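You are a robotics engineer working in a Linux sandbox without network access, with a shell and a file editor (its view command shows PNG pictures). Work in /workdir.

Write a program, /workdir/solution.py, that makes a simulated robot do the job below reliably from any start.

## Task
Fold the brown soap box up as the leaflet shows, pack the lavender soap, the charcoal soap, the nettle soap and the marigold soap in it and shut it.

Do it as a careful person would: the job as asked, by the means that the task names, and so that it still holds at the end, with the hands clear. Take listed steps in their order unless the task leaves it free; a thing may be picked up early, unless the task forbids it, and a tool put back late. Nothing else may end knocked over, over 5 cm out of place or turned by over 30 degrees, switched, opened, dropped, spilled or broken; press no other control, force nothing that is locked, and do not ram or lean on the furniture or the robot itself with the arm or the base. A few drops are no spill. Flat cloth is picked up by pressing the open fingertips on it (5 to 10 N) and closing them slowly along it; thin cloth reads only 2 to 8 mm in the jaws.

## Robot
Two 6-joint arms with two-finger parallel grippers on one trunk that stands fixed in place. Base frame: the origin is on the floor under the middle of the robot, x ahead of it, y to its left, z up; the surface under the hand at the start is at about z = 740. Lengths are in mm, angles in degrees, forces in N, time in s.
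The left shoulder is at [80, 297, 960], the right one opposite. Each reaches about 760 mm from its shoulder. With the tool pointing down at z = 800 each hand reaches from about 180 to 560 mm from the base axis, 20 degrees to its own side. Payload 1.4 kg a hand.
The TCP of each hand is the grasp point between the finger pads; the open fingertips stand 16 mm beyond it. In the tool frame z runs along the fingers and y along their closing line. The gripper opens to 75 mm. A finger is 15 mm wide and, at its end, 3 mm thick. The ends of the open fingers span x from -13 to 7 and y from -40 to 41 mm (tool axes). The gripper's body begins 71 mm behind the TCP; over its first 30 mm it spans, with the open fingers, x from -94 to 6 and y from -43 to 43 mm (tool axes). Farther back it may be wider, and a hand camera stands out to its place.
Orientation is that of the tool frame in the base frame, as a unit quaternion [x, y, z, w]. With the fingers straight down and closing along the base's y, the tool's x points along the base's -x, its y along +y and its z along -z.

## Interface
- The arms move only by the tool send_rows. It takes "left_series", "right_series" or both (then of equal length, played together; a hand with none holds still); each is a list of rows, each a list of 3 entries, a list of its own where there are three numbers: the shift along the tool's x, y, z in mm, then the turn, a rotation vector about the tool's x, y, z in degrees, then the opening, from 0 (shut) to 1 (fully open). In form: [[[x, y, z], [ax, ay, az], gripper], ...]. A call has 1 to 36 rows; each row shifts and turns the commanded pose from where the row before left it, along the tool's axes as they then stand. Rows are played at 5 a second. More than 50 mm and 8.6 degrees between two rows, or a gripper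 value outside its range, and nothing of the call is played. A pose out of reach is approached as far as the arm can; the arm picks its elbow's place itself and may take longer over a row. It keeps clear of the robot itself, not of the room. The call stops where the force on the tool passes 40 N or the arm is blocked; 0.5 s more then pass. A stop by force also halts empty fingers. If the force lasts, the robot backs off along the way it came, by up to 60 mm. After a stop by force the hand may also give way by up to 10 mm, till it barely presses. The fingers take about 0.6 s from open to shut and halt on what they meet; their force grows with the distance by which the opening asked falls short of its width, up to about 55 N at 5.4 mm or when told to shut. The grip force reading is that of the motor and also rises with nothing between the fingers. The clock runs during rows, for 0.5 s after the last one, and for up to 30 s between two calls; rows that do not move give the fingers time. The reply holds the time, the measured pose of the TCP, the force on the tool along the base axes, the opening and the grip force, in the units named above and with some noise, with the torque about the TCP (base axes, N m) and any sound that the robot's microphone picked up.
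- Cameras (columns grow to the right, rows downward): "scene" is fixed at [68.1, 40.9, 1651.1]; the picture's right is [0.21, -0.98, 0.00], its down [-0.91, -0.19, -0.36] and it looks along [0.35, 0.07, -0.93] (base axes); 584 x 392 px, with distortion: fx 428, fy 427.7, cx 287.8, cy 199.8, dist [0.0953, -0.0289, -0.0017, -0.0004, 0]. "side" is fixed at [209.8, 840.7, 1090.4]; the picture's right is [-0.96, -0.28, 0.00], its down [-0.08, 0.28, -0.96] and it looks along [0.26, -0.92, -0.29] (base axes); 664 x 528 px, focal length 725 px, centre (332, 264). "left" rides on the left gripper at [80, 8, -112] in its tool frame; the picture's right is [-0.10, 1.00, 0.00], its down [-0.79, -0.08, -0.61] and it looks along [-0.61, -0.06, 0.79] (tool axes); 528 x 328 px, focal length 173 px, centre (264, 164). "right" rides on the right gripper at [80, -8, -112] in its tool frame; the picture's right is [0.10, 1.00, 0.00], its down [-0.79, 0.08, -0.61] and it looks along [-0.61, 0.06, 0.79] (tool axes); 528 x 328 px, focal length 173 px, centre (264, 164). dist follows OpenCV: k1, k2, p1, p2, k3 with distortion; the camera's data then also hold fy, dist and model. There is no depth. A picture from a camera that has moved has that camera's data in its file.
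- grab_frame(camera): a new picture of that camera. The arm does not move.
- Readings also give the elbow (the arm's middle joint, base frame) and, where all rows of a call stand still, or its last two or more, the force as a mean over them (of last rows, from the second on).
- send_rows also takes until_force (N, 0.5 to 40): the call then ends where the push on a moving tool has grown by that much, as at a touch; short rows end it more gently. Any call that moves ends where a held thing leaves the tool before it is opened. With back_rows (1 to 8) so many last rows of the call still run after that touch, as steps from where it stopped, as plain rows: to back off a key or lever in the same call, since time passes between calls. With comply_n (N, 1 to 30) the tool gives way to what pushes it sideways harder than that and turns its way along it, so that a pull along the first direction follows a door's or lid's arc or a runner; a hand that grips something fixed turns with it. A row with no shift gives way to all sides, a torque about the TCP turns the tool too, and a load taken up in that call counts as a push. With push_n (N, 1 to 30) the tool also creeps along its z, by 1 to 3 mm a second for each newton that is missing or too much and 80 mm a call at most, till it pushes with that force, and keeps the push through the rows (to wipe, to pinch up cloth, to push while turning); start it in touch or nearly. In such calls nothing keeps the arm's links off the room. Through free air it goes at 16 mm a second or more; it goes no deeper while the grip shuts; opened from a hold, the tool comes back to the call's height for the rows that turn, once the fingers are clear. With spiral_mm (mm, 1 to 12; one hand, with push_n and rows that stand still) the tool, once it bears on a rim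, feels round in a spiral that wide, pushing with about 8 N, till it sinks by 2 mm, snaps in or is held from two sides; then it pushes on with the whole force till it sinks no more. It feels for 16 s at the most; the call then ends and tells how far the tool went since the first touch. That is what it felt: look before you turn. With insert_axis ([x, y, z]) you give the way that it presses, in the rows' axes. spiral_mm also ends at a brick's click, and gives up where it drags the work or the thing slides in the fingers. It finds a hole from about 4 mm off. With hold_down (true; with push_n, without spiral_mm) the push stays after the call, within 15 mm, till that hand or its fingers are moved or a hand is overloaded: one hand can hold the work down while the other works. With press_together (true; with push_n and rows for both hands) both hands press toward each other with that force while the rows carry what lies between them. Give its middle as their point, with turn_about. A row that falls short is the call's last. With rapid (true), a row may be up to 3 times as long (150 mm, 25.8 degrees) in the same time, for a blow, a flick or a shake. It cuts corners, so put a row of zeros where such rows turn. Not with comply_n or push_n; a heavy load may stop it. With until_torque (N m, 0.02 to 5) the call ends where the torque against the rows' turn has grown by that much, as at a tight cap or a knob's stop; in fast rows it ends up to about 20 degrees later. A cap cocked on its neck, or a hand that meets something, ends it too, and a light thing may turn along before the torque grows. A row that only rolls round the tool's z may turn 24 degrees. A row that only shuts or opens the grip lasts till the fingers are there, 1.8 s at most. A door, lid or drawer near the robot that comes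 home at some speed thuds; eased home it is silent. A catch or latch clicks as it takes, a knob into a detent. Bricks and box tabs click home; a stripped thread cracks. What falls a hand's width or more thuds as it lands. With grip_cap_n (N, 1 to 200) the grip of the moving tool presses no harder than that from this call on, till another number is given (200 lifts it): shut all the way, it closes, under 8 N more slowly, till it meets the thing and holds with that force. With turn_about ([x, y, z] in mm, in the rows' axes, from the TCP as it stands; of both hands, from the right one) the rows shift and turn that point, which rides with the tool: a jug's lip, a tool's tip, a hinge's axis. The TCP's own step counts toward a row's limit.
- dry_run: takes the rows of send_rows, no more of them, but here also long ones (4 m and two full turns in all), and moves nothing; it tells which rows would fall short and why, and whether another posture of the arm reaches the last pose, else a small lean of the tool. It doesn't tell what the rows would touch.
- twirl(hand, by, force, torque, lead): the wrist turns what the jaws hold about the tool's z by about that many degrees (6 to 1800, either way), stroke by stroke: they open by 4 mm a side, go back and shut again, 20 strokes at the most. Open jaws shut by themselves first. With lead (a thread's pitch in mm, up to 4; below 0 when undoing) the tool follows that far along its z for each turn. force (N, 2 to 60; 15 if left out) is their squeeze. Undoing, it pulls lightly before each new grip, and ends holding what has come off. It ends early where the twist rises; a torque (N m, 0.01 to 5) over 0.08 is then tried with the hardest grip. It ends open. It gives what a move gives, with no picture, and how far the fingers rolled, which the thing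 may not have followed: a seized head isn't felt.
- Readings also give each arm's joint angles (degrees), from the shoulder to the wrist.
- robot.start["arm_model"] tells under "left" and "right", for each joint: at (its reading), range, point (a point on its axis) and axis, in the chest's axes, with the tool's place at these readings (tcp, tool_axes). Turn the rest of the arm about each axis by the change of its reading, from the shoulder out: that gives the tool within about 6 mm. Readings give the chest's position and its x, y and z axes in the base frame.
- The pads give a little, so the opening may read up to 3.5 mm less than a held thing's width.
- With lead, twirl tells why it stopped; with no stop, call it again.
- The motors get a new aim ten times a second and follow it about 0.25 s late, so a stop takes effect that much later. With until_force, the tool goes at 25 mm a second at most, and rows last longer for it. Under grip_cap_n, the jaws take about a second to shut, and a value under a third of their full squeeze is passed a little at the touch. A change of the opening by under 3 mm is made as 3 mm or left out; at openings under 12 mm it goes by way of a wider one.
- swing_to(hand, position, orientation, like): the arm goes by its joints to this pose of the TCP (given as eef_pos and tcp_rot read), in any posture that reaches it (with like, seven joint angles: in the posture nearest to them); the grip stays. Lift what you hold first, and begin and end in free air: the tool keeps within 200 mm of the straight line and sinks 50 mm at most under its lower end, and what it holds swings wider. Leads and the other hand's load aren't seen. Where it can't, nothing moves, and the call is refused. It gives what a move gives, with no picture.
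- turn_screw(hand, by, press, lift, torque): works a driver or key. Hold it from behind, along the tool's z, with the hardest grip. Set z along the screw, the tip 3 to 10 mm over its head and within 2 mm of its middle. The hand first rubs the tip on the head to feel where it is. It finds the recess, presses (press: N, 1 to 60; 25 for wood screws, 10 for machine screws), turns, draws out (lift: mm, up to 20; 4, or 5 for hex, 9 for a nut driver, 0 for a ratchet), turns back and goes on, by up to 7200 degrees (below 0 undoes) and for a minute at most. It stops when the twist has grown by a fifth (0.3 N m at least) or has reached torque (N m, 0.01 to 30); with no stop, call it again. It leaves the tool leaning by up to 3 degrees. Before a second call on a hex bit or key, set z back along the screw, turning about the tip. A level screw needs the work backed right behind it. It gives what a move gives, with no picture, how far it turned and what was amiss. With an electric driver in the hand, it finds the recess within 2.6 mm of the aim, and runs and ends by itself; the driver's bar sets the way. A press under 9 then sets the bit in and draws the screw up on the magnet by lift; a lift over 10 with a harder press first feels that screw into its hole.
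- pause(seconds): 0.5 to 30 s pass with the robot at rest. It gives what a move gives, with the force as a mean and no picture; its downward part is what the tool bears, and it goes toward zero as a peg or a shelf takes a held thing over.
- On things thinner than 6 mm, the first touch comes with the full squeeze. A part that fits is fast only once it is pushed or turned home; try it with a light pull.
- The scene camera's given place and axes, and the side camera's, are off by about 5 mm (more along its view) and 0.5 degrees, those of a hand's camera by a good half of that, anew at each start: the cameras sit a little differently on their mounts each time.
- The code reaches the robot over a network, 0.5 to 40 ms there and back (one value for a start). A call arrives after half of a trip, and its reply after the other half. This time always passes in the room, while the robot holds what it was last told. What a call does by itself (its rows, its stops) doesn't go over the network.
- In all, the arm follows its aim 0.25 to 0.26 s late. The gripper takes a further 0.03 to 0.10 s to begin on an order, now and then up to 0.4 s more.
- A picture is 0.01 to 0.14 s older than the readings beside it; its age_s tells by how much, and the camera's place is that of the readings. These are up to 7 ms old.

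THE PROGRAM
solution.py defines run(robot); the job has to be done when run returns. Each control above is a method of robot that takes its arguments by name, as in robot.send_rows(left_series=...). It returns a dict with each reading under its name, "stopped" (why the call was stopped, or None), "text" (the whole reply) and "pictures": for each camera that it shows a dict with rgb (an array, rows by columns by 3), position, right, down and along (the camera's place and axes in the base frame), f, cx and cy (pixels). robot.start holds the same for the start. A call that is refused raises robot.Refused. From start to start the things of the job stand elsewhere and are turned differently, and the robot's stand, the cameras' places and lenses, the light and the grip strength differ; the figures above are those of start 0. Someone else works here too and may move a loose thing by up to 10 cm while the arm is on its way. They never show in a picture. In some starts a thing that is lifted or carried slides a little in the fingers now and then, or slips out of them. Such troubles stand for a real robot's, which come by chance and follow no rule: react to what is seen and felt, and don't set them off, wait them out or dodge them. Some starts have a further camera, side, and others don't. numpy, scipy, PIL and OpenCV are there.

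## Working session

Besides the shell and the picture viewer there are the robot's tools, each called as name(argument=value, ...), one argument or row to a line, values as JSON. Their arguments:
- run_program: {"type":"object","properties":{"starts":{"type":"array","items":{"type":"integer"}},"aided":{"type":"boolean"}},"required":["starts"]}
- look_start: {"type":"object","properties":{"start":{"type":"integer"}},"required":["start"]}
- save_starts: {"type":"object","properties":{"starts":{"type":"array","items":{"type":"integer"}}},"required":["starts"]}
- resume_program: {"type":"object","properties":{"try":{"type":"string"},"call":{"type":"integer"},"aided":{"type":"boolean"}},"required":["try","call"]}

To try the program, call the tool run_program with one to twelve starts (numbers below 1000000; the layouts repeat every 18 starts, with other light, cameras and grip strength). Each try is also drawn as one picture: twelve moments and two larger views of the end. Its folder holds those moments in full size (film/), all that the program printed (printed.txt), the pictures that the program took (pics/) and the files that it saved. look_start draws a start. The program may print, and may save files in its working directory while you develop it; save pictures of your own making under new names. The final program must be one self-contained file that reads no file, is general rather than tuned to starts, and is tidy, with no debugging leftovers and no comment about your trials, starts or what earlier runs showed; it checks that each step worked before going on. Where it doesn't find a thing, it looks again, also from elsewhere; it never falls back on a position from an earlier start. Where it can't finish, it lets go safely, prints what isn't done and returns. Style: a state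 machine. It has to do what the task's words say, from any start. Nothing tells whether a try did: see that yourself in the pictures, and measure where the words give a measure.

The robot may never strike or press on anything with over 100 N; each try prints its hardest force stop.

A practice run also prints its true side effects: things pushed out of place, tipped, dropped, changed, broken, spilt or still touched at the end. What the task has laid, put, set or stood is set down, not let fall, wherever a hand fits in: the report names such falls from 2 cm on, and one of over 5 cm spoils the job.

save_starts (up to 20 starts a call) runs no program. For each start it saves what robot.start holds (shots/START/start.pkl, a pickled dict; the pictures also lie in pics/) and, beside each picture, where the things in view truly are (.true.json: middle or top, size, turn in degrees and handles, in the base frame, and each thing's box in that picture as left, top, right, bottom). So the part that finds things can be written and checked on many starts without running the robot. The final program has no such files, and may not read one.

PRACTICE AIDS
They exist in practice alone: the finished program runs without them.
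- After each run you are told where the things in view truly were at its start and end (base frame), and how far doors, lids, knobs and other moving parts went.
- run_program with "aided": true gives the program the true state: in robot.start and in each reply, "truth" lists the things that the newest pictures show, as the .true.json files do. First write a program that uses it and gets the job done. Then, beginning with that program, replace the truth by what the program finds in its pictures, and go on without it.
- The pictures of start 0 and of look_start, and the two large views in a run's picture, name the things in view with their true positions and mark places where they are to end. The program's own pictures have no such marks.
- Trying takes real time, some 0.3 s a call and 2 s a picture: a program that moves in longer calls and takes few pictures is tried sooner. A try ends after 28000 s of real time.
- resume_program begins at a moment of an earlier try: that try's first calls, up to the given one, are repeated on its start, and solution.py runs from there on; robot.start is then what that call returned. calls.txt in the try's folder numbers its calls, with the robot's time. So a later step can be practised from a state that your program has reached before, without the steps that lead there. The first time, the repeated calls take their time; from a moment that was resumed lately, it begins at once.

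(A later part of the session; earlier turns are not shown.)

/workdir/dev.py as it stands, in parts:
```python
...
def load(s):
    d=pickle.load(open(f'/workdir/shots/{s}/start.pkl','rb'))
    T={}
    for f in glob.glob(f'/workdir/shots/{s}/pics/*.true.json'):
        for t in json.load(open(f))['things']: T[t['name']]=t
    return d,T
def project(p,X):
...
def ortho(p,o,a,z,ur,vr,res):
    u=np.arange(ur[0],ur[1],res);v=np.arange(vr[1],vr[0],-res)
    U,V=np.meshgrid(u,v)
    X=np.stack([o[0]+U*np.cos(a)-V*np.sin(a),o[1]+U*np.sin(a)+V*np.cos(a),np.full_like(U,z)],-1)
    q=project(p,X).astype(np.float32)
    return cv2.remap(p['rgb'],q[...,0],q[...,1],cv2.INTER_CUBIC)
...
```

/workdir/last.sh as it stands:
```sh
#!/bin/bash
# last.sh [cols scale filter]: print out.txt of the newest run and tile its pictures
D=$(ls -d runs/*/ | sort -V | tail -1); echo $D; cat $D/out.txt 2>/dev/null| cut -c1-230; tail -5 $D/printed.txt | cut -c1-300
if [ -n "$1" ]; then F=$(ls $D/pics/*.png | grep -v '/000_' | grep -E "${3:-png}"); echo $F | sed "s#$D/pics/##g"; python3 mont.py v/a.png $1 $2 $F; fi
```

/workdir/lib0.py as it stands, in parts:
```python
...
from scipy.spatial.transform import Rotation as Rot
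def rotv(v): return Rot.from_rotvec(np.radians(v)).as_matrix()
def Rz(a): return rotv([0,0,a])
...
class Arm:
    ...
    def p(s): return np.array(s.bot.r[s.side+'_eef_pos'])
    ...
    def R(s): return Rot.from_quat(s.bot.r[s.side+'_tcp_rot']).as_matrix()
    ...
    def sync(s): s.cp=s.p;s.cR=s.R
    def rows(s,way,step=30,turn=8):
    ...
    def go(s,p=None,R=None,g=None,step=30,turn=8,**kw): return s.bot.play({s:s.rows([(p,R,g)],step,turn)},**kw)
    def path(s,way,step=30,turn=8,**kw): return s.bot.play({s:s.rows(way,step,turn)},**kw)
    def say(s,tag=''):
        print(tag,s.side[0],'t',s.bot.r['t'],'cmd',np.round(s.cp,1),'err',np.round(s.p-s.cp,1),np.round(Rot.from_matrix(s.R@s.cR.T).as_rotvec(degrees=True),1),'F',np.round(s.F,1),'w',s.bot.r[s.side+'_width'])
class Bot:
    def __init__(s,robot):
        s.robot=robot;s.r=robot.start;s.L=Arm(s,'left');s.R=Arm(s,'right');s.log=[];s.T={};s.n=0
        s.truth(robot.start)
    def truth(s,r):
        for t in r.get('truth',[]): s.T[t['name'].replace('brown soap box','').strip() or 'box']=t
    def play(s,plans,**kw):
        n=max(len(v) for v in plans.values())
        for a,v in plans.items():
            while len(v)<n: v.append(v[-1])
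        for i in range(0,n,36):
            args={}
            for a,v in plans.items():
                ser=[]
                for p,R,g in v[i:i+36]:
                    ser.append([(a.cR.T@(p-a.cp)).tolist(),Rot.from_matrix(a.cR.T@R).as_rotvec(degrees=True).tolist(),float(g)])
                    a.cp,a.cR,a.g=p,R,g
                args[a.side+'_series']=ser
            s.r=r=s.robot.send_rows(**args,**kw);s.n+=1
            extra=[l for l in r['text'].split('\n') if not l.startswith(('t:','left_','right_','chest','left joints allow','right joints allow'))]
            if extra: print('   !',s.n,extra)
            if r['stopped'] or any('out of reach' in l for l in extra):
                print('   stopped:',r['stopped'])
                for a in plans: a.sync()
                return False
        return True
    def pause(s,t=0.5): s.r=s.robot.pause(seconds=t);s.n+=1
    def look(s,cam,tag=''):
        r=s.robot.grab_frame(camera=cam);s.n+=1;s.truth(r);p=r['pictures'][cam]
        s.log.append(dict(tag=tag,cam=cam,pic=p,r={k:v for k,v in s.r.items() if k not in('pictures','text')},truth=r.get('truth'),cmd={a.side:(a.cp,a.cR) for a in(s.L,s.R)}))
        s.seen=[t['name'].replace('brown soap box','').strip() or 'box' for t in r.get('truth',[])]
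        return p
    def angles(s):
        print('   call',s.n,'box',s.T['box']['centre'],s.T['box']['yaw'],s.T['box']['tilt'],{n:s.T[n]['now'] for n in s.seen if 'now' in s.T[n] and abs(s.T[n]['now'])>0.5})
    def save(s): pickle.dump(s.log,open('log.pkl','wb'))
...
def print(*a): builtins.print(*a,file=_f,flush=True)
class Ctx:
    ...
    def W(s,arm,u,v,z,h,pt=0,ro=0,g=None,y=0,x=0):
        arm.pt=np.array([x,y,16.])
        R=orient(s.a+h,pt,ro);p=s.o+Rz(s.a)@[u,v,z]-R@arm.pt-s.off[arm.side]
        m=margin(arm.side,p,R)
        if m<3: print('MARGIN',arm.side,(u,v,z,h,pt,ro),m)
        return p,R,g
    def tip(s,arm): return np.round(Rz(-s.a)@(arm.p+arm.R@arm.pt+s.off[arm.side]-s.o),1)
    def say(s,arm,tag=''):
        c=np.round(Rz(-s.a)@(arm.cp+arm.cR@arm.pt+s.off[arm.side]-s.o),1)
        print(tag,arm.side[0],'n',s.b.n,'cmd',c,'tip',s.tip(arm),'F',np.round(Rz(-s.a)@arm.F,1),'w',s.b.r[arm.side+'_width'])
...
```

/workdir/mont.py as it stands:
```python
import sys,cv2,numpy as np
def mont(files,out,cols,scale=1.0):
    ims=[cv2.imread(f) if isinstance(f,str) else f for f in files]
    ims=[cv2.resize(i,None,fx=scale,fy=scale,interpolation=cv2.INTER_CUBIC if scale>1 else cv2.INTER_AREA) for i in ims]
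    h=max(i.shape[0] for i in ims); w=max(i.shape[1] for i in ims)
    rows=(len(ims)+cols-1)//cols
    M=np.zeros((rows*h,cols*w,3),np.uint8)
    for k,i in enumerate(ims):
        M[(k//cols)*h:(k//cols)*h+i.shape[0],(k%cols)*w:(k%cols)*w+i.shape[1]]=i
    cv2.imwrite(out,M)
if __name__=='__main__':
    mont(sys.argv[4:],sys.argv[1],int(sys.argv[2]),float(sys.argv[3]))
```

run_program(
  starts=[0],
  aided=true,
)

```text
start 0: the program ran to its end; ended at 34 s after 50 calls; force stops 0; side effects: soap box is still touched; picture: runs/007_start0/film.png
truly, at the start (base frame, mm): brown soap box middle [325.0, 96.0, 741.0], turned -82.0 degrees; lavender soap middle [343.0, 277.0, 752.0], turned 17.0 degrees; brown soap box inside top [326.0, 96.0, 743.0], turned -82.0 degrees; charcoal soap middle [444.0, 305.0, 752.0], turned -85.0 degrees; nettle soap middle [276.0, -133.0, 752.0], turned -134.0 degrees; marigold soap middle [426.0, -130.0, 752.0], turned 116.0 degrees; brown soap box right side middle [341.0, -14.0, 741.0], turned to 0.0 degrees (shut 90.0, open 0.0); brown soap box right front ear middle [247.0, -28.0, 741.0], turned to 0.0 degrees (shut 90.0, open 0.0); brown soap box right back ear middle [433.0, 0.0, 741.0], turned to 0.0 degrees (shut 90.0, open 0.0); brown soap box front wall middle [232.0, 82.0, 741.0], turned to -0.0 degrees (shut 90.0, open 0.0); brown soap box left side middle [308.0, 206.0, 741.0], turned to 0.0 degrees (shut 90.0, open 0.0); brown soap box wall top middle [209.0, 79.0, 741.0], turned to 0.0 degrees (shut 90.0, open 0.0); brown soap box inner wall middle [187.0, 75.0, 741.0], turned to 0.0 degrees (shut 90.0, open 0.0); brown soap box back wall middle [417.0, 110.0, 741.0], turned to -0.0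 degrees (shut 90.0, open 0.0); brown soap box left front ear middle [214.0, 192.0, 741.0], turned to 0.0 degrees (shut 90.0, open 0.0); brown soap box left back ear middle [400.0, 219.0, 741.0], turned to 0.0 degrees (shut 90.0, open 0.0)
truly, at the end (base frame, mm): brown soap box middle [325.0, 95.0, 741.0], turned -82.0 degrees; lavender soap middle [343.0, 277.0, 752.0], turned 17.0 degrees; brown soap box inside top [326.0, 95.0, 743.0], turned -82.0 degrees; charcoal soap middle [444.0, 305.0, 752.0], turned -85.0 degrees; nettle soap middle [276.0, -133.0, 752.0], turned -134.0 degrees; marigold soap middle [426.0, -130.0, 752.0], turned 116.0 degrees; brown soap box left side middle [309.0, 205.0, 742.0], turned to 0.2 degrees (shut 90.0, open 0.0); brown soap box right side middle [341.0, -15.0, 742.0], turned to 0.7 degrees (shut 90.0, open 0.0); brown soap box left back ear middle [401.0, 218.0, 742.0], turned to 0.1 degrees (shut 90.0, open 0.0); brown soap box left front ear middle [215.0, 191.0, 742.0], turned to 0.0 degrees (shut 90.0, open 0.0); brown soap box right front ear middle [247.0, -29.0, 742.0], turned to 0.0 degrees (shut 90.0, open 0.0); brown soap box right back ear middle [433.0, -1.0, 742.0], turned to 0.1 degrees (shut 90.0, open 0.0); brown soap box front wall middle [232.0, 81.0, 742.0], turned to 0.0 degrees (shut 90.0, open 0.0); brown soap box back wall middle [418.0, 109.0, 741.0], turned to 0.1 degrees (shut 90.0, open 0.0); brown soap box wall top middle [209.0, 78.0, 742.0], turned to -0.0 degrees (shut 90.0, open 0.0); brown soap box inner wall middle [187.0, 75.0, 742.0], turned to -0.0 degrees (shut 90.0, open 0.0)
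truly, parts that move: brown soap box right side turns from 90 (shut) to 0 (open) degrees: 0 at the start, -0.1 to 7.5 on the way, 0.7 at the end; brown soap box right front ear turns from 90 (shut) to 0 (open) degrees: 0 at the start, 0 to 0 on the way, 0 at the end; brown soap box right back ear turns from 90 (shut) to 0 (open) degrees: 0 at the start, 0 to 0.1 on the way, 0.1 at the end; brown soap box front wall turns from 90 (shut) to 0 (open) degrees: -0 at the start, -0 to -0 on the way, 0 at the end; brown soap box left side turns from 90 (shut) to 0 (open) degrees: 0 at the start, 0 to 0.2 on the way, 0.2 at the end; brown soap box wall top turns from 90 (shut) to 0 (open) degrees: 0 at the start, 0 to 0 on the way, -0 at the end; brown soap box inner wall turns from 90 (shut) to 0 (open) degrees: 0 at the start, 0 to 0 on the way, -0 at the end; brown soap box back wall turns from 90 (shut) to 0 (open) degrees: -0 at the start, -0 to 0.1 on the way, 0.1 at the end
```

```bash
cd /workdir; ./last.sh
```

```text
runs/007_start0/
 l n 3 cmd [  0.  75. -25.] tip [ 0.6 73.9  0.5] F [-4.   7.  24.4] w 0.0
-- 8
ang -0.0 droll -2.9 r n 7 cmd [   0. -115.   -6.] tip [  -0.8 -130.1   -0. ] F [-4.2 -4.6  2.9] w 74.9
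ang 0.1 droll -4.0 r n 9 cmd [  -0. -105.   -6.] tip [  -0.9 -129.6   -0.1] F [-2.1 -7.1  2.8] w 74.9
ang 0.1 droll -5.8 r n 11 cmd [ -0. -95.  -6.] tip [  -0.8 -128.9    0. ] F [-1.1 -8.6  3.3] w 74.9
ang 1.2 droll -6.4 r n 13 cmd [  0. -90.  -6.] tip [  -1.  -128.5    0.9] F [-1.7 -8.8  4.4] w 74.9
ang 2.7 droll -7.1 r n 15 cmd [  0. -85.  -6.] tip [  -1.  -128.3    1.8] F [ -1.  -10.2   3.3] w 74.9
ang 4.4 droll -8.0 r n 17 cmd [  0. -80.  -6.] tip [  -1.  -128.     2.8] F [ -1.2 -11.6   4.5] w 74.9
ang 6.3 droll -8.9 r n 19 cmd [ -0. -75.  -6.] tip [  -1.1 -127.5    4.3] F [ -1.3 -12.5   5.2] w 74.9
ang 7.5 droll -9.7 r n 21 cmd [ -0. -70.  -6.] tip [  -1.1 -127.5    5.2] F [ -9.1 -16.1   5.9] w 74.9
ang -0.0 droll -6.5 r n 23 cmd [  0. -65.  -6.] tip [  -0.2 -103.8    3.2] F [ -6.3 -12.3   7.6] w 74.9
-- 0
ang 0.0 droll -0.9 r n 28 cmd [   0. -115.   -4.] tip [  -0.1 -124.     4.2] F [-1.4 -3.2  2.9] w 74.9
ang 0.0 droll -0.9 r n 30 cmd [   0. -110.   -4.] tip [  -0.7 -117.7    4.5] F [-5.5 -5.4  0.9] w 74.9
-- 20
ang 0.0 droll -2.8 r n 35 cmd [   0. -115.   -6.] tip [   1.7 -130.7    0.2] F [-3.2 -3.9  2.7] w 74.9
ang -0.1 droll -7.0 r n 37 cmd [  0. -90.  -6.] tip [   1.4 -128.7   -0.1] F [-3.3 -9.9  6.2] w 74.9
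ang -0.1 droll -9.0 r n 39 cmd [  0. -80.  -6.] tip [   1.1 -128.3   -0.1] F [ -2.2 -12.1   7.3] w 74.9
ang -0.1 droll -8.9 r n 41 cmd [  0. -80.  -3.] tip [   1.1 -128.4    0.2] F [ -0.8 -10.7   5.7] w 74.9
ang -0.1 droll -8.9 r n 43 cmd [  0. -80.   0.] tip [   1.2 -128.4    0.4] F [ 0.9 -9.7  3.6] w 74.9
ang -0.0 droll -8.9 r n 45 cmd [  0. -80.   3.] tip [   1.2 -128.2    0.5] F [ 1.  -9.7  2.6] w 74.9
ang 0.0 droll -9.0 r n 47 cmd [  0. -80.   6.] tip [   1.2 -128.2    0.6] F [-0.3 -9.6  0.8] w 74.9
ang 0.1 droll -9.0 r n 49 cmd [  0. -80.   9.] tip [   1.3 -128.2    0.9] F [ -1.5 -10.6  -0.7] w 74.9
```

```bash
cd /workdir; python3 - <<'E'
s=open('lib0.py').read()
s=s.replace("""        s.robot=robot;s.r=robot.start;s.L=Arm(s,'left');s.R=Arm(s,'right');s.log=[];s.T={};s.n=0
        s.truth(robot.start)""","""        s.robot=robot;s.r=robot.start;s.log=[];s.T={};s.n=0;s.hist={}
        if RESUME:
            s.hist={k:v for k,v in pickle.load(open('/workdir/runs/%s/hist.pkl'%RESUME[0],'rb')).items() if k<=RESUME[1]}
            s.n=RESUME[1];h=s.hist[s.n];s.r=h['r'];s.T=dict(h['T'])
        s.L=Arm(s,'left');s.R=Arm(s,'right')
        if RESUME:
            for a in(s.L,s.R): a.cp,a.cR,a.g=h[a.side];a.pt=np.array([0,0,16.])
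        s.truth(robot.start)
    def keep(s):
        s.hist[s.n]=dict(r={k:v for k,v in s.r.items() if k not in('pictures','text','truth')},T=dict(s.T),**{a.side:(a.cp,a.cR,a.g) for a in(s.L,s.R)})
        pickle.dump(s.hist,open('hist.pkl','wb'))""")
s=s.replace("""                for a in plans: a.sync()
                return False
""","""                for a in plans: a.sync()
                s.keep();return False
            s.keep()
""")
s=s.replace("s.r=s.robot.pause(seconds=t);s.n+=1","s.r=s.robot.pause(seconds=t);s.n+=1;s.keep()")
s=s.replace("        return p\n    def angles","        s.keep();return p\n    def angles")
s=s.replace("def rotv(v)","RESUME=None\ndef rotv(v)")
open('lib0.py','w').write(s)
E
cat > e2.py <<'E'
def run(robot):
    c=Ctx(robot,{'right':np.array([-1,-4.5,-1.5]),'left':np.array([2,3,0.])});b=c.b;L,R=b.L,b.R;W=c.W
    b.play({L:L.rows([W(L,0,75,60,0,0,-15,0)]),R:R.rows([W(R,0,-145,120,0,0,15,1,-37.5)])})
    L.go(*W(L,0,75,-20,0,0,-15),step=10);b.pause();c.say(L)
    def st():
        b.look('right');d=Rz(-c.a)@Rot.from_matrix(R.R@R.cR.T).as_rotvec(degrees=True)
        c.say(R,'ang %.1f z %.0f droll %.1f'%(b.T['right side']['now'],b.T['right side']['pivot'][2],d[0]))
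    for ro,vv in((18,-100),(22,-80),(32,-80)):
        print('--',ro)
        w=lambda v,z:W(R,0,v,z,0,0,ro,1,-37.5)
        R.path([w(-145,40),w(-145,10)]);R.go(*w(-143,-6),step=5)
        for v,z in [(vv,-6)]+[(vv,z) for z in range(6,40,3)]:
            R.go(*w(v,z),step=6);st()
            if c.tip(R)[1]>-120 : break
        if b.T['right side']['now']>5: break
        R.go(*w(-120,40))
    b.save()
E
cat lib0.py e2.py > solution.py
```

```text
(no output)
```

run_program(
  starts=[0],
  aided=true,
)

```text
start 0: the program ran to its end; ended at 29 s after 48 calls; force stops 0; side effects: soap box is still touched; soap box right side is still touched; picture: runs/008_start0/film.png
truly, at the start (base frame, mm): brown soap box middle [325.0, 96.0, 741.0], turned -82.0 degrees; lavender soap middle [343.0, 277.0, 752.0], turned 17.0 degrees; brown soap box inside top [326.0, 96.0, 743.0], turned -82.0 degrees; charcoal soap middle [444.0, 305.0, 752.0], turned -85.0 degrees; nettle soap middle [276.0, -133.0, 752.0], turned -134.0 degrees; marigold soap middle [426.0, -130.0, 752.0], turned 116.0 degrees; brown soap box right side middle [341.0, -14.0, 741.0], turned to 0.0 degrees (shut 90.0, open 0.0); brown soap box right front ear middle [247.0, -28.0, 741.0], turned to 0.0 degrees (shut 90.0, open 0.0); brown soap box right back ear middle [433.0, 0.0, 741.0], turned to 0.0 degrees (shut 90.0, open 0.0); brown soap box front wall middle [232.0, 82.0, 741.0], turned to -0.0 degrees (shut 90.0, open 0.0); brown soap box left side middle [308.0, 206.0, 741.0], turned to 0.0 degrees (shut 90.0, open 0.0); brown soap box wall top middle [209.0, 79.0, 741.0], turned to 0.0 degrees (shut 90.0, open 0.0); brown soap box inner wall middle [187.0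, 75.0, 741.0], turned to 0.0 degrees (shut 90.0, open 0.0); brown soap box back wall middle [417.0, 110.0, 741.0], turned to -0.0 degrees (shut 90.0, open 0.0); brown soap box left front ear middle [214.0, 192.0, 741.0], turned to 0.0 degrees (shut 90.0, open 0.0); brown soap box left back ear middle [400.0, 219.0, 741.0], turned to 0.0 degrees (shut 90.0, open 0.0)
truly, at the end (base frame, mm): brown soap box middle [325.0, 96.0, 747.0], turned -82.0 degrees; lavender soap middle [343.0, 277.0, 752.0], turned 17.0 degrees; brown soap box inside top [326.0, 96.0, 749.0], turned -82.0 degrees; charcoal soap middle [444.0, 305.0, 752.0], turned -85.0 degrees; nettle soap middle [276.0, -133.0, 752.0], turned -134.0 degrees; marigold soap middle [426.0, -130.0, 752.0], turned 116.0 degrees; brown soap box right side middle [341.0, -14.0, 757.0], turned to 8.4 degrees (shut 90.0, open 0.0); brown soap box left side middle [308.0, 205.0, 741.0], turned to 3.7 degrees (shut 90.0, open 0.0); brown soap box right back ear middle [433.0, 0.0, 757.0], turned to 0.1 degrees (shut 90.0, open 0.0); brown soap box left back ear middle [401.0, 219.0, 741.0], turned to 0.1 degrees (shut 90.0, open 0.0); brown soap box left front ear middle [215.0, 191.0, 741.0], turned to 0.1 degrees (shut 90.0, open 0.0); brown soap box right front ear middle [247.0, -27.0, 757.0], turned to -0.0 degrees (shut 90.0, open 0.0); brown soap box front wall middle [232.0, 82.0, 747.0], turned to 0.4 degrees (shut 90.0, open 0.0); brown soap box back wall middle [417.0, 109.0, 748.0], turned to 1.2 degrees (shut 90.0, open 0.0); brown soap box wall top middle [209.0, 79.0, 748.0], turned to -0.0 degrees (shut 90.0, open 0.0); brown soap box inner wall middle [187.0, 75.0, 748.0], turned to -0.0 degrees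 (shut 90.0, open 0.0)
truly, parts that move: brown soap box right side turns from 90 (shut) to 0 (open) degrees: 0 at the start, 0 to 8.4 on the way, 8.4 at the end; brown soap box right front ear turns from 90 (shut) to 0 (open) degrees: 0 at the start, 0 to 0 on the way, -0 at the end; brown soap box right back ear turns from 90 (shut) to 0 (open) degrees: 0 at the start, 0 to 0.1 on the way, 0.1 at the end; brown soap box front wall turns from 90 (shut) to 0 (open) degrees: -0 at the start, -0 to 0.4 on the way, 0.4 at the end; brown soap box left side turns from 90 (shut) to 0 (open) degrees: 0 at the start, 0 to 3.7 on the way, 3.7 at the end; brown soap box wall top turns from 90 (shut) to 0 (open) degrees: 0 at the start, 0 to 0 on the way, -0 at the end; brown soap box inner wall turns from 90 (shut) to 0 (open) degrees: 0 at the start, 0 to 0 on the way, -0 at the end; brown soap box back wall turns from 90 (shut) to 0 (open) degrees: -0 at the start, -0 to 1.2 on the way, 1.2 at the end
```

```bash
cd /workdir; ./last.sh
```

```text
runs/008_start0/
 l n 3 cmd [  0.  75. -20.] tip [ 0.4 74.8  0.8] F [-2.9  5.4 20.1] w 0.0
-- 18
ang -0.0 z 742 droll -5.0 r n 7 cmd [  -0. -100.   -6.] tip [   0.8 -129.     0.1] F [-1.3 -7.3  5.2] w 74.9
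ang 0.9 z 742 droll -5.2 r n 9 cmd [  -0. -100.    6.] tip [   1.1 -128.9    1.2] F [-0.8 -5.8  0.1] w 74.9
ang 0.9 z 742 droll -5.2 r n 11 cmd [  -0. -100.    9.] tip [   1.1 -128.7    1.7] F [ 5.8 -3.2 -2.4] w 74.9
ang 2.4 z 742 droll -5.3 r n 13 cmd [  -0. -100.   12.] tip [   0.9 -129.     2.7] F [-0.2 -6.2 -1.4] w 74.9
ang 3.0 z 742 droll -5.3 r n 15 cmd [  -0. -100.   15.] tip [   1.1 -129.3    3.4] F [ 1.7 -2.7 -2.4] w 74.9
ang 5.4 z 742 droll -5.5 r n 17 cmd [  -0. -100.   18.] tip [   0.9 -129.1    5.5] F [ 2.6 -3.1 -2.1] w 74.9
ang 0.6 z 742 droll -2.2 r n 19 cmd [  -0. -100.   21.] tip [  -4.5 -109.4   15.2] F [ 2.4  0.8 -0.7] w 74.9
-- 22
ang 0.2 z 742 droll -8.6 r n 24 cmd [  0. -80.  -6.] tip [   1.4 -127.9   -0.3] F [ -1.5 -11.3   8.2] w 74.9
ang 0.3 z 742 droll -8.7 r n 26 cmd [  0. -80.   6.] tip [   1.8 -128.1    0.7] F [ -1.  -10.2   1. ] w 74.9
ang 0.3 z 742 droll -8.7 r n 28 cmd [  0. -80.   9.] tip [   1.9 -128.3    1. ] F [ 1.3 -7.7 -1.5] w 74.9
ang 0.5 z 742 droll -9.0 r n 30 cmd [  0. -80.  12.] tip [   1.8 -128.3    1.2] F [ 0.8 -7.4 -1.6] w 74.9
ang 0.8 z 742 droll -9.0 r n 32 cmd [  0. -80.  15.] tip [   1.8 -128.2    1.4] F [ 0.4 -7.7 -1.7] w 74.9
ang 1.4 z 742 droll -9.0 r n 34 cmd [  0. -80.  18.] tip [   1.9 -127.9    2.2] F [ 2.2 -7.8 -3.7] w 74.9
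ang 4.4 z 742 droll -9.2 r n 36 cmd [  0. -80.  21.] tip [   1.7 -128.     4.1] F [ 0.8 -7.5 -1.4] w 74.9
ang 6.5 z 742 droll -9.2 r n 38 cmd [  0. -80.  24.] tip [   1.9 -128.     6.9] F [ 3.  -7.2 -3.9] w 74.9
ang 7.4 z 744 droll -9.3 r n 40 cmd [  0. -80.  27.] tip [   1.8 -127.8    9. ] F [ 1.  -7.8 -4. ] w 74.9
ang 7.4 z 747 droll -9.2 r n 42 cmd [  0. -80.  30.] tip [   1.7 -127.8   12.2] F [ 0.6 -8.2 -2.8] w 74.9
ang 7.5 z 748 droll -9.2 r n 44 cmd [  0. -80.  33.] tip [   1.7 -127.8   14.2] F [ 2.6 -7.2 -3. ] w 74.9
ang 7.8 z 751 droll -9.2 r n 46 cmd [  0. -80.  36.] tip [   1.5 -127.2   17.4] F [ 1.5 -6.9 -3.4] w 74.9
ang 8.4 z 753 droll -9.2 r n 48 cmd [  0. -80.  39.] tip [   1.7 -127.4   20.7] F [ 1.5 -6.9 -3.1] w 74.9
```

```bash
cd /workdir
cat > e2.py <<'E'
def run(robot):
    c=Ctx(robot,{'right':np.array([-1,-4.5,-1.5]),'left':np.array([2,3,0.])});b=c.b;L,R=b.L,b.R;W=c.W
    b.play({L:L.rows([W(L,0,0,60,0,0,-25,0)]),R:R.rows([W(R,0,-145,120,0,0,25,0)])})
    L.go(*W(L,0,0,-20,0,0,-20),step=10);b.pause();c.say(L)
    def st():
        b.look('right');d=Rz(-c.a)@Rot.from_matrix(R.R@R.cR.T).as_rotvec(degrees=True)
        c.say(R,'ang %.1f z %.0f droll %.1f'%(b.T['right side']['now'],b.T['right side']['pivot'][2],d[0]))
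    for ro,vv,g,y in((32,-80,0,0),(22,-80,1,-37.5)):
        print('--',ro)
        w=lambda v,z:W(R,0,v,z,0,0,ro,g,y)
        R.path([w(-145,40),w(-145,10)]);R.go(*w(-143,-6),step=5)
        for v,z in [(vv,-6),(vv,10)]+[(vv,z) for z in range(16,40,4)]:
            R.go(*w(v,z),step=6);st()
            if c.tip(R)[1]>-120 : break
        if b.T['right side']['now']>5: break
        R.go(*w(-120,40))
    R.go(*w(-150,30));st()
    b.save()
E
cat lib0.py e2.py > solution.py
```

```text
(no output)
```

run_program(
  starts=[0],
  aided=true,
)

```text
start 0: the program ran to its end; ended at 28 s after 37 calls; force stops 0; side effects: soap box is still touched; picture: runs/009_start0/film.png
truly, at the start (base frame, mm): brown soap box middle [325.0, 96.0, 741.0], turned -82.0 degrees; lavender soap middle [343.0, 277.0, 752.0], turned 17.0 degrees; brown soap box inside top [326.0, 96.0, 743.0], turned -82.0 degrees; charcoal soap middle [444.0, 305.0, 752.0], turned -85.0 degrees; nettle soap middle [276.0, -133.0, 752.0], turned -134.0 degrees; marigold soap middle [426.0, -130.0, 752.0], turned 116.0 degrees; brown soap box right side middle [341.0, -14.0, 741.0], turned to 0.0 degrees (shut 90.0, open 0.0); brown soap box right front ear middle [247.0, -28.0, 741.0], turned to 0.0 degrees (shut 90.0, open 0.0); brown soap box right back ear middle [433.0, 0.0, 741.0], turned to 0.0 degrees (shut 90.0, open 0.0); brown soap box front wall middle [232.0, 82.0, 741.0], turned to -0.0 degrees (shut 90.0, open 0.0); brown soap box left side middle [308.0, 206.0, 741.0], turned to 0.0 degrees (shut 90.0, open 0.0); brown soap box wall top middle [209.0, 79.0, 741.0], turned to 0.0 degrees (shut 90.0, open 0.0); brown soap box inner wall middle [187.0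, 75.0, 741.0], turned to 0.0 degrees (shut 90.0, open 0.0); brown soap box back wall middle [417.0, 110.0, 741.0], turned to -0.0 degrees (shut 90.0, open 0.0); brown soap box left front ear middle [214.0, 192.0, 741.0], turned to 0.0 degrees (shut 90.0, open 0.0); brown soap box left back ear middle [400.0, 219.0, 741.0], turned to 0.0 degrees (shut 90.0, open 0.0)
truly, at the end (base frame, mm): brown soap box middle [327.0, 92.0, 741.0], turned -82.0 degrees; lavender soap middle [343.0, 277.0, 752.0], turned 17.0 degrees; brown soap box inside top [329.0, 93.0, 743.0], turned -82.0 degrees; charcoal soap middle [444.0, 305.0, 752.0], turned -85.0 degrees; nettle soap middle [276.0, -133.0, 752.0], turned -134.0 degrees; marigold soap middle [426.0, -130.0, 752.0], turned 116.0 degrees; brown soap box right side middle [343.0, -18.0, 741.0], turned to 0.0 degrees (shut 90.0, open 0.0); brown soap box front wall middle [234.0, 79.0, 741.0], turned to 0.0 degrees (shut 90.0, open 0.0); brown soap box back wall middle [420.0, 106.0, 741.0], turned to 0.1 degrees (shut 90.0, open 0.0); brown soap box left side middle [311.0, 202.0, 742.0], turned to 0.1 degrees (shut 90.0, open 0.0); brown soap box right front ear middle [249.0, -31.0, 742.0], turned to -0.0 degrees (shut 90.0, open 0.0); brown soap box right back ear middle [435.0, -4.0, 742.0], turned to 0.1 degrees (shut 90.0, open 0.0); brown soap box wall top middle [212.0, 75.0, 742.0], turned to -0.0 degrees (shut 90.0, open 0.0); brown soap box inner wall middle [189.0, 72.0, 742.0], turned to -0.0 degrees (shut 90.0, open 0.0); brown soap box left front ear middle [217.0, 188.0, 742.0], turned to -0.0 degrees (shut 90.0, open 0.0); brown soap box left back ear middle [403.0, 216.0, 742.0], turned to 0.1 degrees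 (shut 90.0, open 0.0)
truly, parts that move: brown soap box right side turns from 90 (shut) to 0 (open) degrees: 0 at the start, 0 to 7.4 on the way, 0 at the end; brown soap box right front ear turns from 90 (shut) to 0 (open) degrees: 0 at the start, 0 to 0 on the way, -0 at the end; brown soap box right back ear turns from 90 (shut) to 0 (open) degrees: 0 at the start, 0 to 0.1 on the way, 0.1 at the end; brown soap box front wall turns from 90 (shut) to 0 (open) degrees: -0 at the start, -0 to -0 on the way, 0 at the end; brown soap box left side turns from 90 (shut) to 0 (open) degrees: 0 at the start, 0 to 0.1 on the way, 0.1 at the end; brown soap box wall top turns from 90 (shut) to 0 (open) degrees: 0 at the start, 0 to 0 on the way, -0 at the end; brown soap box inner wall turns from 90 (shut) to 0 (open) degrees: 0 at the start, 0 to 0 on the way, -0 at the end; brown soap box back wall turns from 90 (shut) to 0 (open) degrees: -0 at the start, -0 to 0.1 on the way, 0.1 at the end
```

```bash
cd /workdir; ./last.sh
```

```text
runs/009_start0/
 l n 3 cmd [  0.   0. -20.] tip [ 0.4 -2.9  1.6] F [-2.6  6.5 16.6] w 0.0
-- 32
ang 0.0 z 741 droll -8.3 r n 7 cmd [  0. -80.  -6.] tip [   8.4 -131.7   -1.2] F [ -0.9 -19.3  14.9] w 0.0
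ang 0.0 z 741 droll -9.2 r n 9 cmd [  0. -80.  10.] tip [   8.8 -132.2   -0.2] F [  5.4 -13.    5. ] w 0.0
ang 0.0 z 741 droll -9.5 r n 11 cmd [  0. -80.  16.] tip [   9.  -132.3    0. ] F [  4.3 -12.4   1.9] w 0.0
ang 0.0 z 741 droll -9.9 r n 13 cmd [  0. -80.  20.] tip [   9.  -132.4    0.1] F [  3.1 -11.8   1.7] w 0.0
ang 0.0 z 741 droll -10.3 r n 15 cmd [  0. -80.  24.] tip [   9.  -132.4    0.4] F [  3.7 -11.6  -1.7] w 0.0
ang 2.3 z 741 droll -10.7 r n 17 cmd [  0. -80.  28.] tip [   8.5 -132.5    2.3] F [ 4.  -9.8 -1.3] w 0.0
ang 0.7 z 741 droll -2.8 r n 19 cmd [  0. -80.  32.] tip [ -8.5 -88.7  23.7] F [-0.2 -0.5 -0.2] w 0.0
-- 22
ang 0.2 z 741 droll -9.4 r n 24 cmd [  0. -80.  -6.] tip [   1.1 -131.    -0.3] F [ -4.8 -14.1   7.2] w 74.9
ang 0.3 z 741 droll -9.4 r n 26 cmd [  0. -80.  10.] tip [   1.2 -130.9    0.9] F [  0.8 -10.3   0.1] w 74.9
ang 0.9 z 741 droll -9.4 r n 28 cmd [  0. -80.  16.] tip [   1.4 -131.     1.5] F [ 1.2 -9.8 -1.3] w 74.9
ang 3.0 z 741 droll -9.4 r n 30 cmd [  0. -80.  20.] tip [   1.6 -131.3    2.9] F [ 1.4 -9.2 -2.5] w 74.9
ang 7.4 z 741 droll -9.5 r n 32 cmd [  0. -80.  24.] tip [   1.8 -131.     6.2] F [ 2.  -8.9 -3.5] w 74.9
ang 0.0 z 741 droll -5.3 r n 34 cmd [  0. -80.  28.] tip [  -8.1 -105.3   12.3] F [-1.2 -0.2 -3. ] w 74.9
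ang 0.0 z 741 droll -0.6 r n 37 cmd [  -0. -150.   30.] tip [  -1.2 -151.    28.9] F [1.7 0.8 0.3] w 74.9
```

```bash
cd /workdir
cat > e2.py <<'E'
def run(robot):
    c=Ctx(robot,{'right':np.array([-1,-4.5,-1.5]),'left':np.array([2,3,0.])});b=c.b;L,R=b.L,b.R;W=c.W
    d=np.array([-0.5,0.866]);e=np.array([106.5,-123])
    w=lambda s,z,ro=22:W(R,*(e+d*s),z,30,0,ro,1,-37.5)
    b.play({L:L.rows([W(L,-20,30,60,0,0,-15,0)]),R:R.rows([w(-15,120)])})
    L.go(*W(L,-20,30,-20,0,0,-15),step=10);b.pause();c.say(L)
    def st():
        b.look('right');d=Rz(-c.a)@Rot.from_matrix(R.R@R.cR.T).as_rotvec(degrees=True)
        c.say(R,'side %.1f ear %.1f z %.0f droll %.1f'%(b.T['right side']['now'],b.T['right back ear']['now'],b.T['right side']['pivot'][2],d[0]))
    R.path([w(-15,40),w(-15,10)]);R.go(*w(-13,-6),step=5)
    for s,z in [(20,-6),(40,-6),(40,10)]+[(40,z) for z in range(16,48,4)]:
        R.go(*w(s,z),step=6);st()
    R.go(*w(-20,45));st()
    b.save()
E
cat lib0.py e2.py > solution.py
```

```text
(no output)
```

run_program(
  starts=[0],
  aided=true,
)

```text
start 0: the program ran to its end; ended at 23 s after 29 calls; force stops 0; side effects: soap box is still touched; picture: runs/010_start0/film.png
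truly, at the start (base frame, mm): brown soap box middle [325.0, 96.0, 741.0], turned -82.0 degrees; lavender soap middle [343.0, 277.0, 752.0], turned 17.0 degrees; brown soap box inside top [326.0, 96.0, 743.0], turned -82.0 degrees; charcoal soap middle [444.0, 305.0, 752.0], turned -85.0 degrees; nettle soap middle [276.0, -133.0, 752.0], turned -134.0 degrees; marigold soap middle [426.0, -130.0, 752.0], turned 116.0 degrees; brown soap box right side middle [341.0, -14.0, 741.0], turned to 0.0 degrees (shut 90.0, open 0.0); brown soap box right front ear middle [247.0, -28.0, 741.0], turned to 0.0 degrees (shut 90.0, open 0.0); brown soap box right back ear middle [433.0, 0.0, 741.0], turned to 0.0 degrees (shut 90.0, open 0.0); brown soap box front wall middle [232.0, 82.0, 741.0], turned to -0.0 degrees (shut 90.0, open 0.0); brown soap box left side middle [308.0, 206.0, 741.0], turned to 0.0 degrees (shut 90.0, open 0.0); brown soap box wall top middle [209.0, 79.0, 741.0], turned to 0.0 degrees (shut 90.0, open 0.0); brown soap box inner wall middle [187.0, 75.0, 741.0], turned to 0.0 degrees (shut 90.0, open 0.0); brown soap box back wall middle [417.0, 110.0, 741.0], turned to -0.0 degrees (shut 90.0, open 0.0); brown soap box left front ear middle [214.0, 192.0, 741.0], turned to 0.0 degrees (shut 90.0, open 0.0); brown soap box left back ear middle [400.0, 219.0, 741.0], turned to 0.0 degrees (shut 90.0, open 0.0)
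truly, at the end (base frame, mm): brown soap box middle [325.0, 94.0, 741.0], turned -81.0 degrees; lavender soap middle [343.0, 277.0, 752.0], turned 17.0 degrees; brown soap box inside top [327.0, 95.0, 743.0], turned -81.0 degrees; charcoal soap middle [444.0, 305.0, 752.0], turned -85.0 degrees; nettle soap middle [276.0, -133.0, 752.0], turned -134.0 degrees; marigold soap middle [426.0, -130.0, 752.0], turned 116.0 degrees; brown soap box left side middle [308.0, 204.0, 741.0], turned to 0.1 degrees (shut 90.0, open 0.0); brown soap box right back ear middle [433.0, -2.0, 746.0], turned to 10.6 degrees (shut 90.0, open 0.0); brown soap box front wall middle [232.0, 80.0, 741.0], turned to 0.0 degrees (shut 90.0, open 0.0); brown soap box left front ear middle [215.0, 190.0, 742.0], turned to 0.0 degrees (shut 90.0, open 0.0); brown soap box wall top middle [210.0, 77.0, 742.0], turned to -0.0 degrees (shut 90.0, open 0.0); brown soap box back wall middle [418.0, 108.0, 741.0], turned to 0.1 degrees (shut 90.0, open 0.0); brown soap box right side middle [341.0, -16.0, 742.0], turned to 0.1 degrees (shut 90.0, open 0.0); brown soap box right lid wing middle [523.0, 21.0, 742.0], turned to -0.0 degrees (shut 90.0, open 0.0); brown soap box inner wall middle [187.0, 74.0, 742.0], turned to -0.0 degrees (shut 90.0, open 0.0); brown soap box left back ear middle [400.0, 218.0, 742.0], turned to 0.1 degrees (shut 90.0, open 0.0)
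truly, parts that move: brown soap box right side turns from 90 (shut) to 0 (open) degrees: 0 at the start, 0 to 8.1 on the way, 0.1 at the end; brown soap box right front ear turns from 90 (shut) to 0 (open) degrees: 0 at the start, 0 to 0 on the way, 0 at the end; brown soap box right back ear turns from 90 (shut) to 0 (open) degrees: 0 at the start, 0 to 33.1 on the way, 10.6 at the end; brown soap box front wall turns from 90 (shut) to 0 (open) degrees: -0 at the start, -0 to -0 on the way, 0 at the end; brown soap box left side turns from 90 (shut) to 0 (open) degrees: 0 at the start, 0 to 0.1 on the way, 0.1 at the end; brown soap box wall top turns from 90 (shut) to 0 (open) degrees: 0 at the start, 0 to 0 on the way, -0 at the end; brown soap box inner wall turns from 90 (shut) to 0 (open) degrees: 0 at the start, 0 to 0 on the way, -0 at the end; brown soap box back wall turns from 90 (shut) to 0 (open) degrees: -0 at the start, -0 to 0.1 on the way, 0.1 at the end
```

```bash
cd /workdir; ./last.sh 4 0.6
```

```text
runs/010_start0/
MARGIN right (np.float64(114.0), np.float64(-135.99), 120, 30, 0, 22) -99
   ! 1 ['right hand out of reach, approached as far as the arm can: row 5 (row 5: joint 4 at its end (1 is at the shoulder); short by 6.0 mm and 2.0 degrees)']
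   stopped: None
 l n 3 cmd [-20.  30. -20.] tip [-18.9  36.7   1.2] F [-3.6 10.2 25.4] w 0.0
MARGIN right (np.float64(114.0), np.float64(-135.99), 40, 30, 0, 22) -99
MARGIN right (np.float64(114.0), np.float64(-135.99), 10, 30, 0, 22) -99
   ! 4 ['right hand out of reach, approached as far as the arm can: row 4 (row 4: joint 4 at its end (1 is at the shoulder); short by 24.0 mm and 2.0 degrees)']
   stopped: None
MARGIN right (np.float64(113.0), np.float64(-134.258), -6, 30, 0, 22) -99
side 0.0 ear 0.0 z 741 droll -1.2 r n 7 cmd [  96.5 -105.7   -6. ] tip [ 107.4 -121.2    0.8] F [ 3.1 -2.4  3.8] w 74.9
side -0.0 ear -0.0 z 741 droll -3.8 r n 9 cmd [ 86.5 -88.4  -6. ] tip [ 106.8 -119.6    0.9] F [ 4.  -6.   2.5] w 74.9
side 1.2 ear 4.0 z 741 droll -4.0 r n 11 cmd [ 86.5 -88.4  10. ] tip [ 107.  -119.5    6. ] F [12.5 -0.  -2.9] w 74.9
side 3.5 ear 9.8 z 741 droll -4.3 r n 13 cmd [ 86.5 -88.4  16. ] tip [ 105.7 -120.    10.8] F [ 2.7 -4.4 -2. ] w 74.9
side 4.9 ear 17.8 z 741 droll -4.2 r n 15 cmd [ 86.5 -88.4  20. ] tip [ 105.1 -119.2   17.4] F [ 6.1 -2.4  1.3] w 74.9
MARGIN right (np.float64(86.5), np.float64(-88.36), 24, 30, 0, 22) 2.2772020375401674
side 4.9 ear 19.0 z 741 droll -4.2 r n 17 cmd [ 86.5 -88.4  24. ] tip [ 104.7 -119.1   18.7] F [ 5.5 -3.3  0. ] w 74.9
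MARGIN right (np.float64(86.5), np.float64(-88.36), 28, 30, 0, 22) 0.6153717211391729
side 8.1 ear 33.1 z 741 droll -4.3 r n 19 cmd [ 86.5 -88.4  28. ] tip [ 100.5 -117.1   29.3] F [-0.8 -5.8  1.2] w 74.9
MARGIN right (np.float64(86.5), np.float64(-88.36), 32, 30, 0, 22) -99
side 0.1 ear 10.6 z 741 droll -1.1 r n 21 cmd [ 86.5 -88.4  32. ] tip [ 91.5 -95.9  34.2] F [-3.2 -2.   2.1] w 74.9
MARGIN right (np.float64(86.5), np.float64(-88.36), 36, 30, 0, 22) -99
side 0.1 ear 10.6 z 741 droll -0.3 r n 23 cmd [ 86.5 -88.4  36. ] tip [ 92.9 -92.5  39.7] F [-0.8 -0.8  0.7] w 74.9
MARGIN right (np.float64(86.5), np.float64(-88.36), 40, 30, 0, 22) -99
side 0.1 ear 10.6 z 741 droll -0.4 r n 25 cmd [ 86.5 -88.4  40. ] tip [ 91.6 -92.7  42.8] F [ 0.  -0.6  0.3] w 74.9
MARGIN right (np.float64(86.5), np.float64(-88.36), 44, 30, 0, 22) -99
side 0.1 ear 10.6 z 741 droll -0.4 r n 27 cmd [ 86.5 -88.4  44. ] tip [ 90.5 -92.4  46.7] F [ 0.5 -1.3  0.2] w 74.9
MARGIN right (np.float64(116.5), np.float64(-140.32), 45, 30, 0, 22) -99
   ! 28 ['right hand out of reach, approached as far as the arm can: row 2 (row 2: joint 4 at its end (1 is at the shoulder); short by 20.0 mm and 0.0 degrees)']
   stopped: None
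side 0.1 ear 10.6 z 741 droll 0.0 r n 29 cmd [  97.1 -107.6   46.9] tip [  97.1 -107.6   46.9] F [-0.1  0.   2.2] w 74.9
009_right.png 011_right.png 013_right.png 015_right.png 018_right.png 020_right.png 022_right.png 024_right.png 026_right.png 028_right.png 030_right.png 033_right.png
```

```bash
cd /workdir
python3 - <<'E'
from dev import *
from mont import mont
ims=[]
for s in (1,5,13,17):
    d,T=load(s)
    im=ortho(d['pictures']['scene'],np.array([0,0]),0,919.1,(-250,350),(-550,550),1.25)[...,::-1].copy()
    im=np.rot90(im).copy();im=np.clip(im*1.6,0,255).astype(np.uint8)
    for x in (0,100,150,200): cv2.line(im,(0,int((350-x)/1.25)),(30,int((350-x)/1.25)),(0,255,255),1);cv2.line(im,(420,int((350-x)/1.25)),(460,int((350-x)/1.25)),(0,255,255),1)
    ims.append(im)
mont(ims,'v/a.png',2,1)
# shelf front face from side camera: plane x=150
ims=[]
for s in (8,9):
    d,T=load(s);p=d['pictures']['side'];print(p['position'])
    Y,Z=np.meshgrid(np.arange(500,-500,-1.2),np.arange(1000,700,-1.2))
    q=project(p,np.stack([0*Y+150,Y,Z],-1)).astype(np.float32)
    im=np.clip(cv2.remap(p['rgb'],q[...,0],q[...,1],cv2.INTER_CUBIC)[...,::-1]*1.6,0,255).astype(np.uint8).copy()
    for z in(740,800,850,900,919): cv2.line(im,(0,int((1000-z)/1.2)),(40,int((1000-z)/1.2)),(0,255,255),1)
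    ims.append(im)
a=cv2.imread('v/a.png');b=np.hstack(ims);cv2.imwrite('v/a.png',np.vstack([a[:,:b.shape[1]],b]))
E
```

```text
[ -69.6 1030.  1157.6]
[ -34.6 1102.3 1226.4]
```

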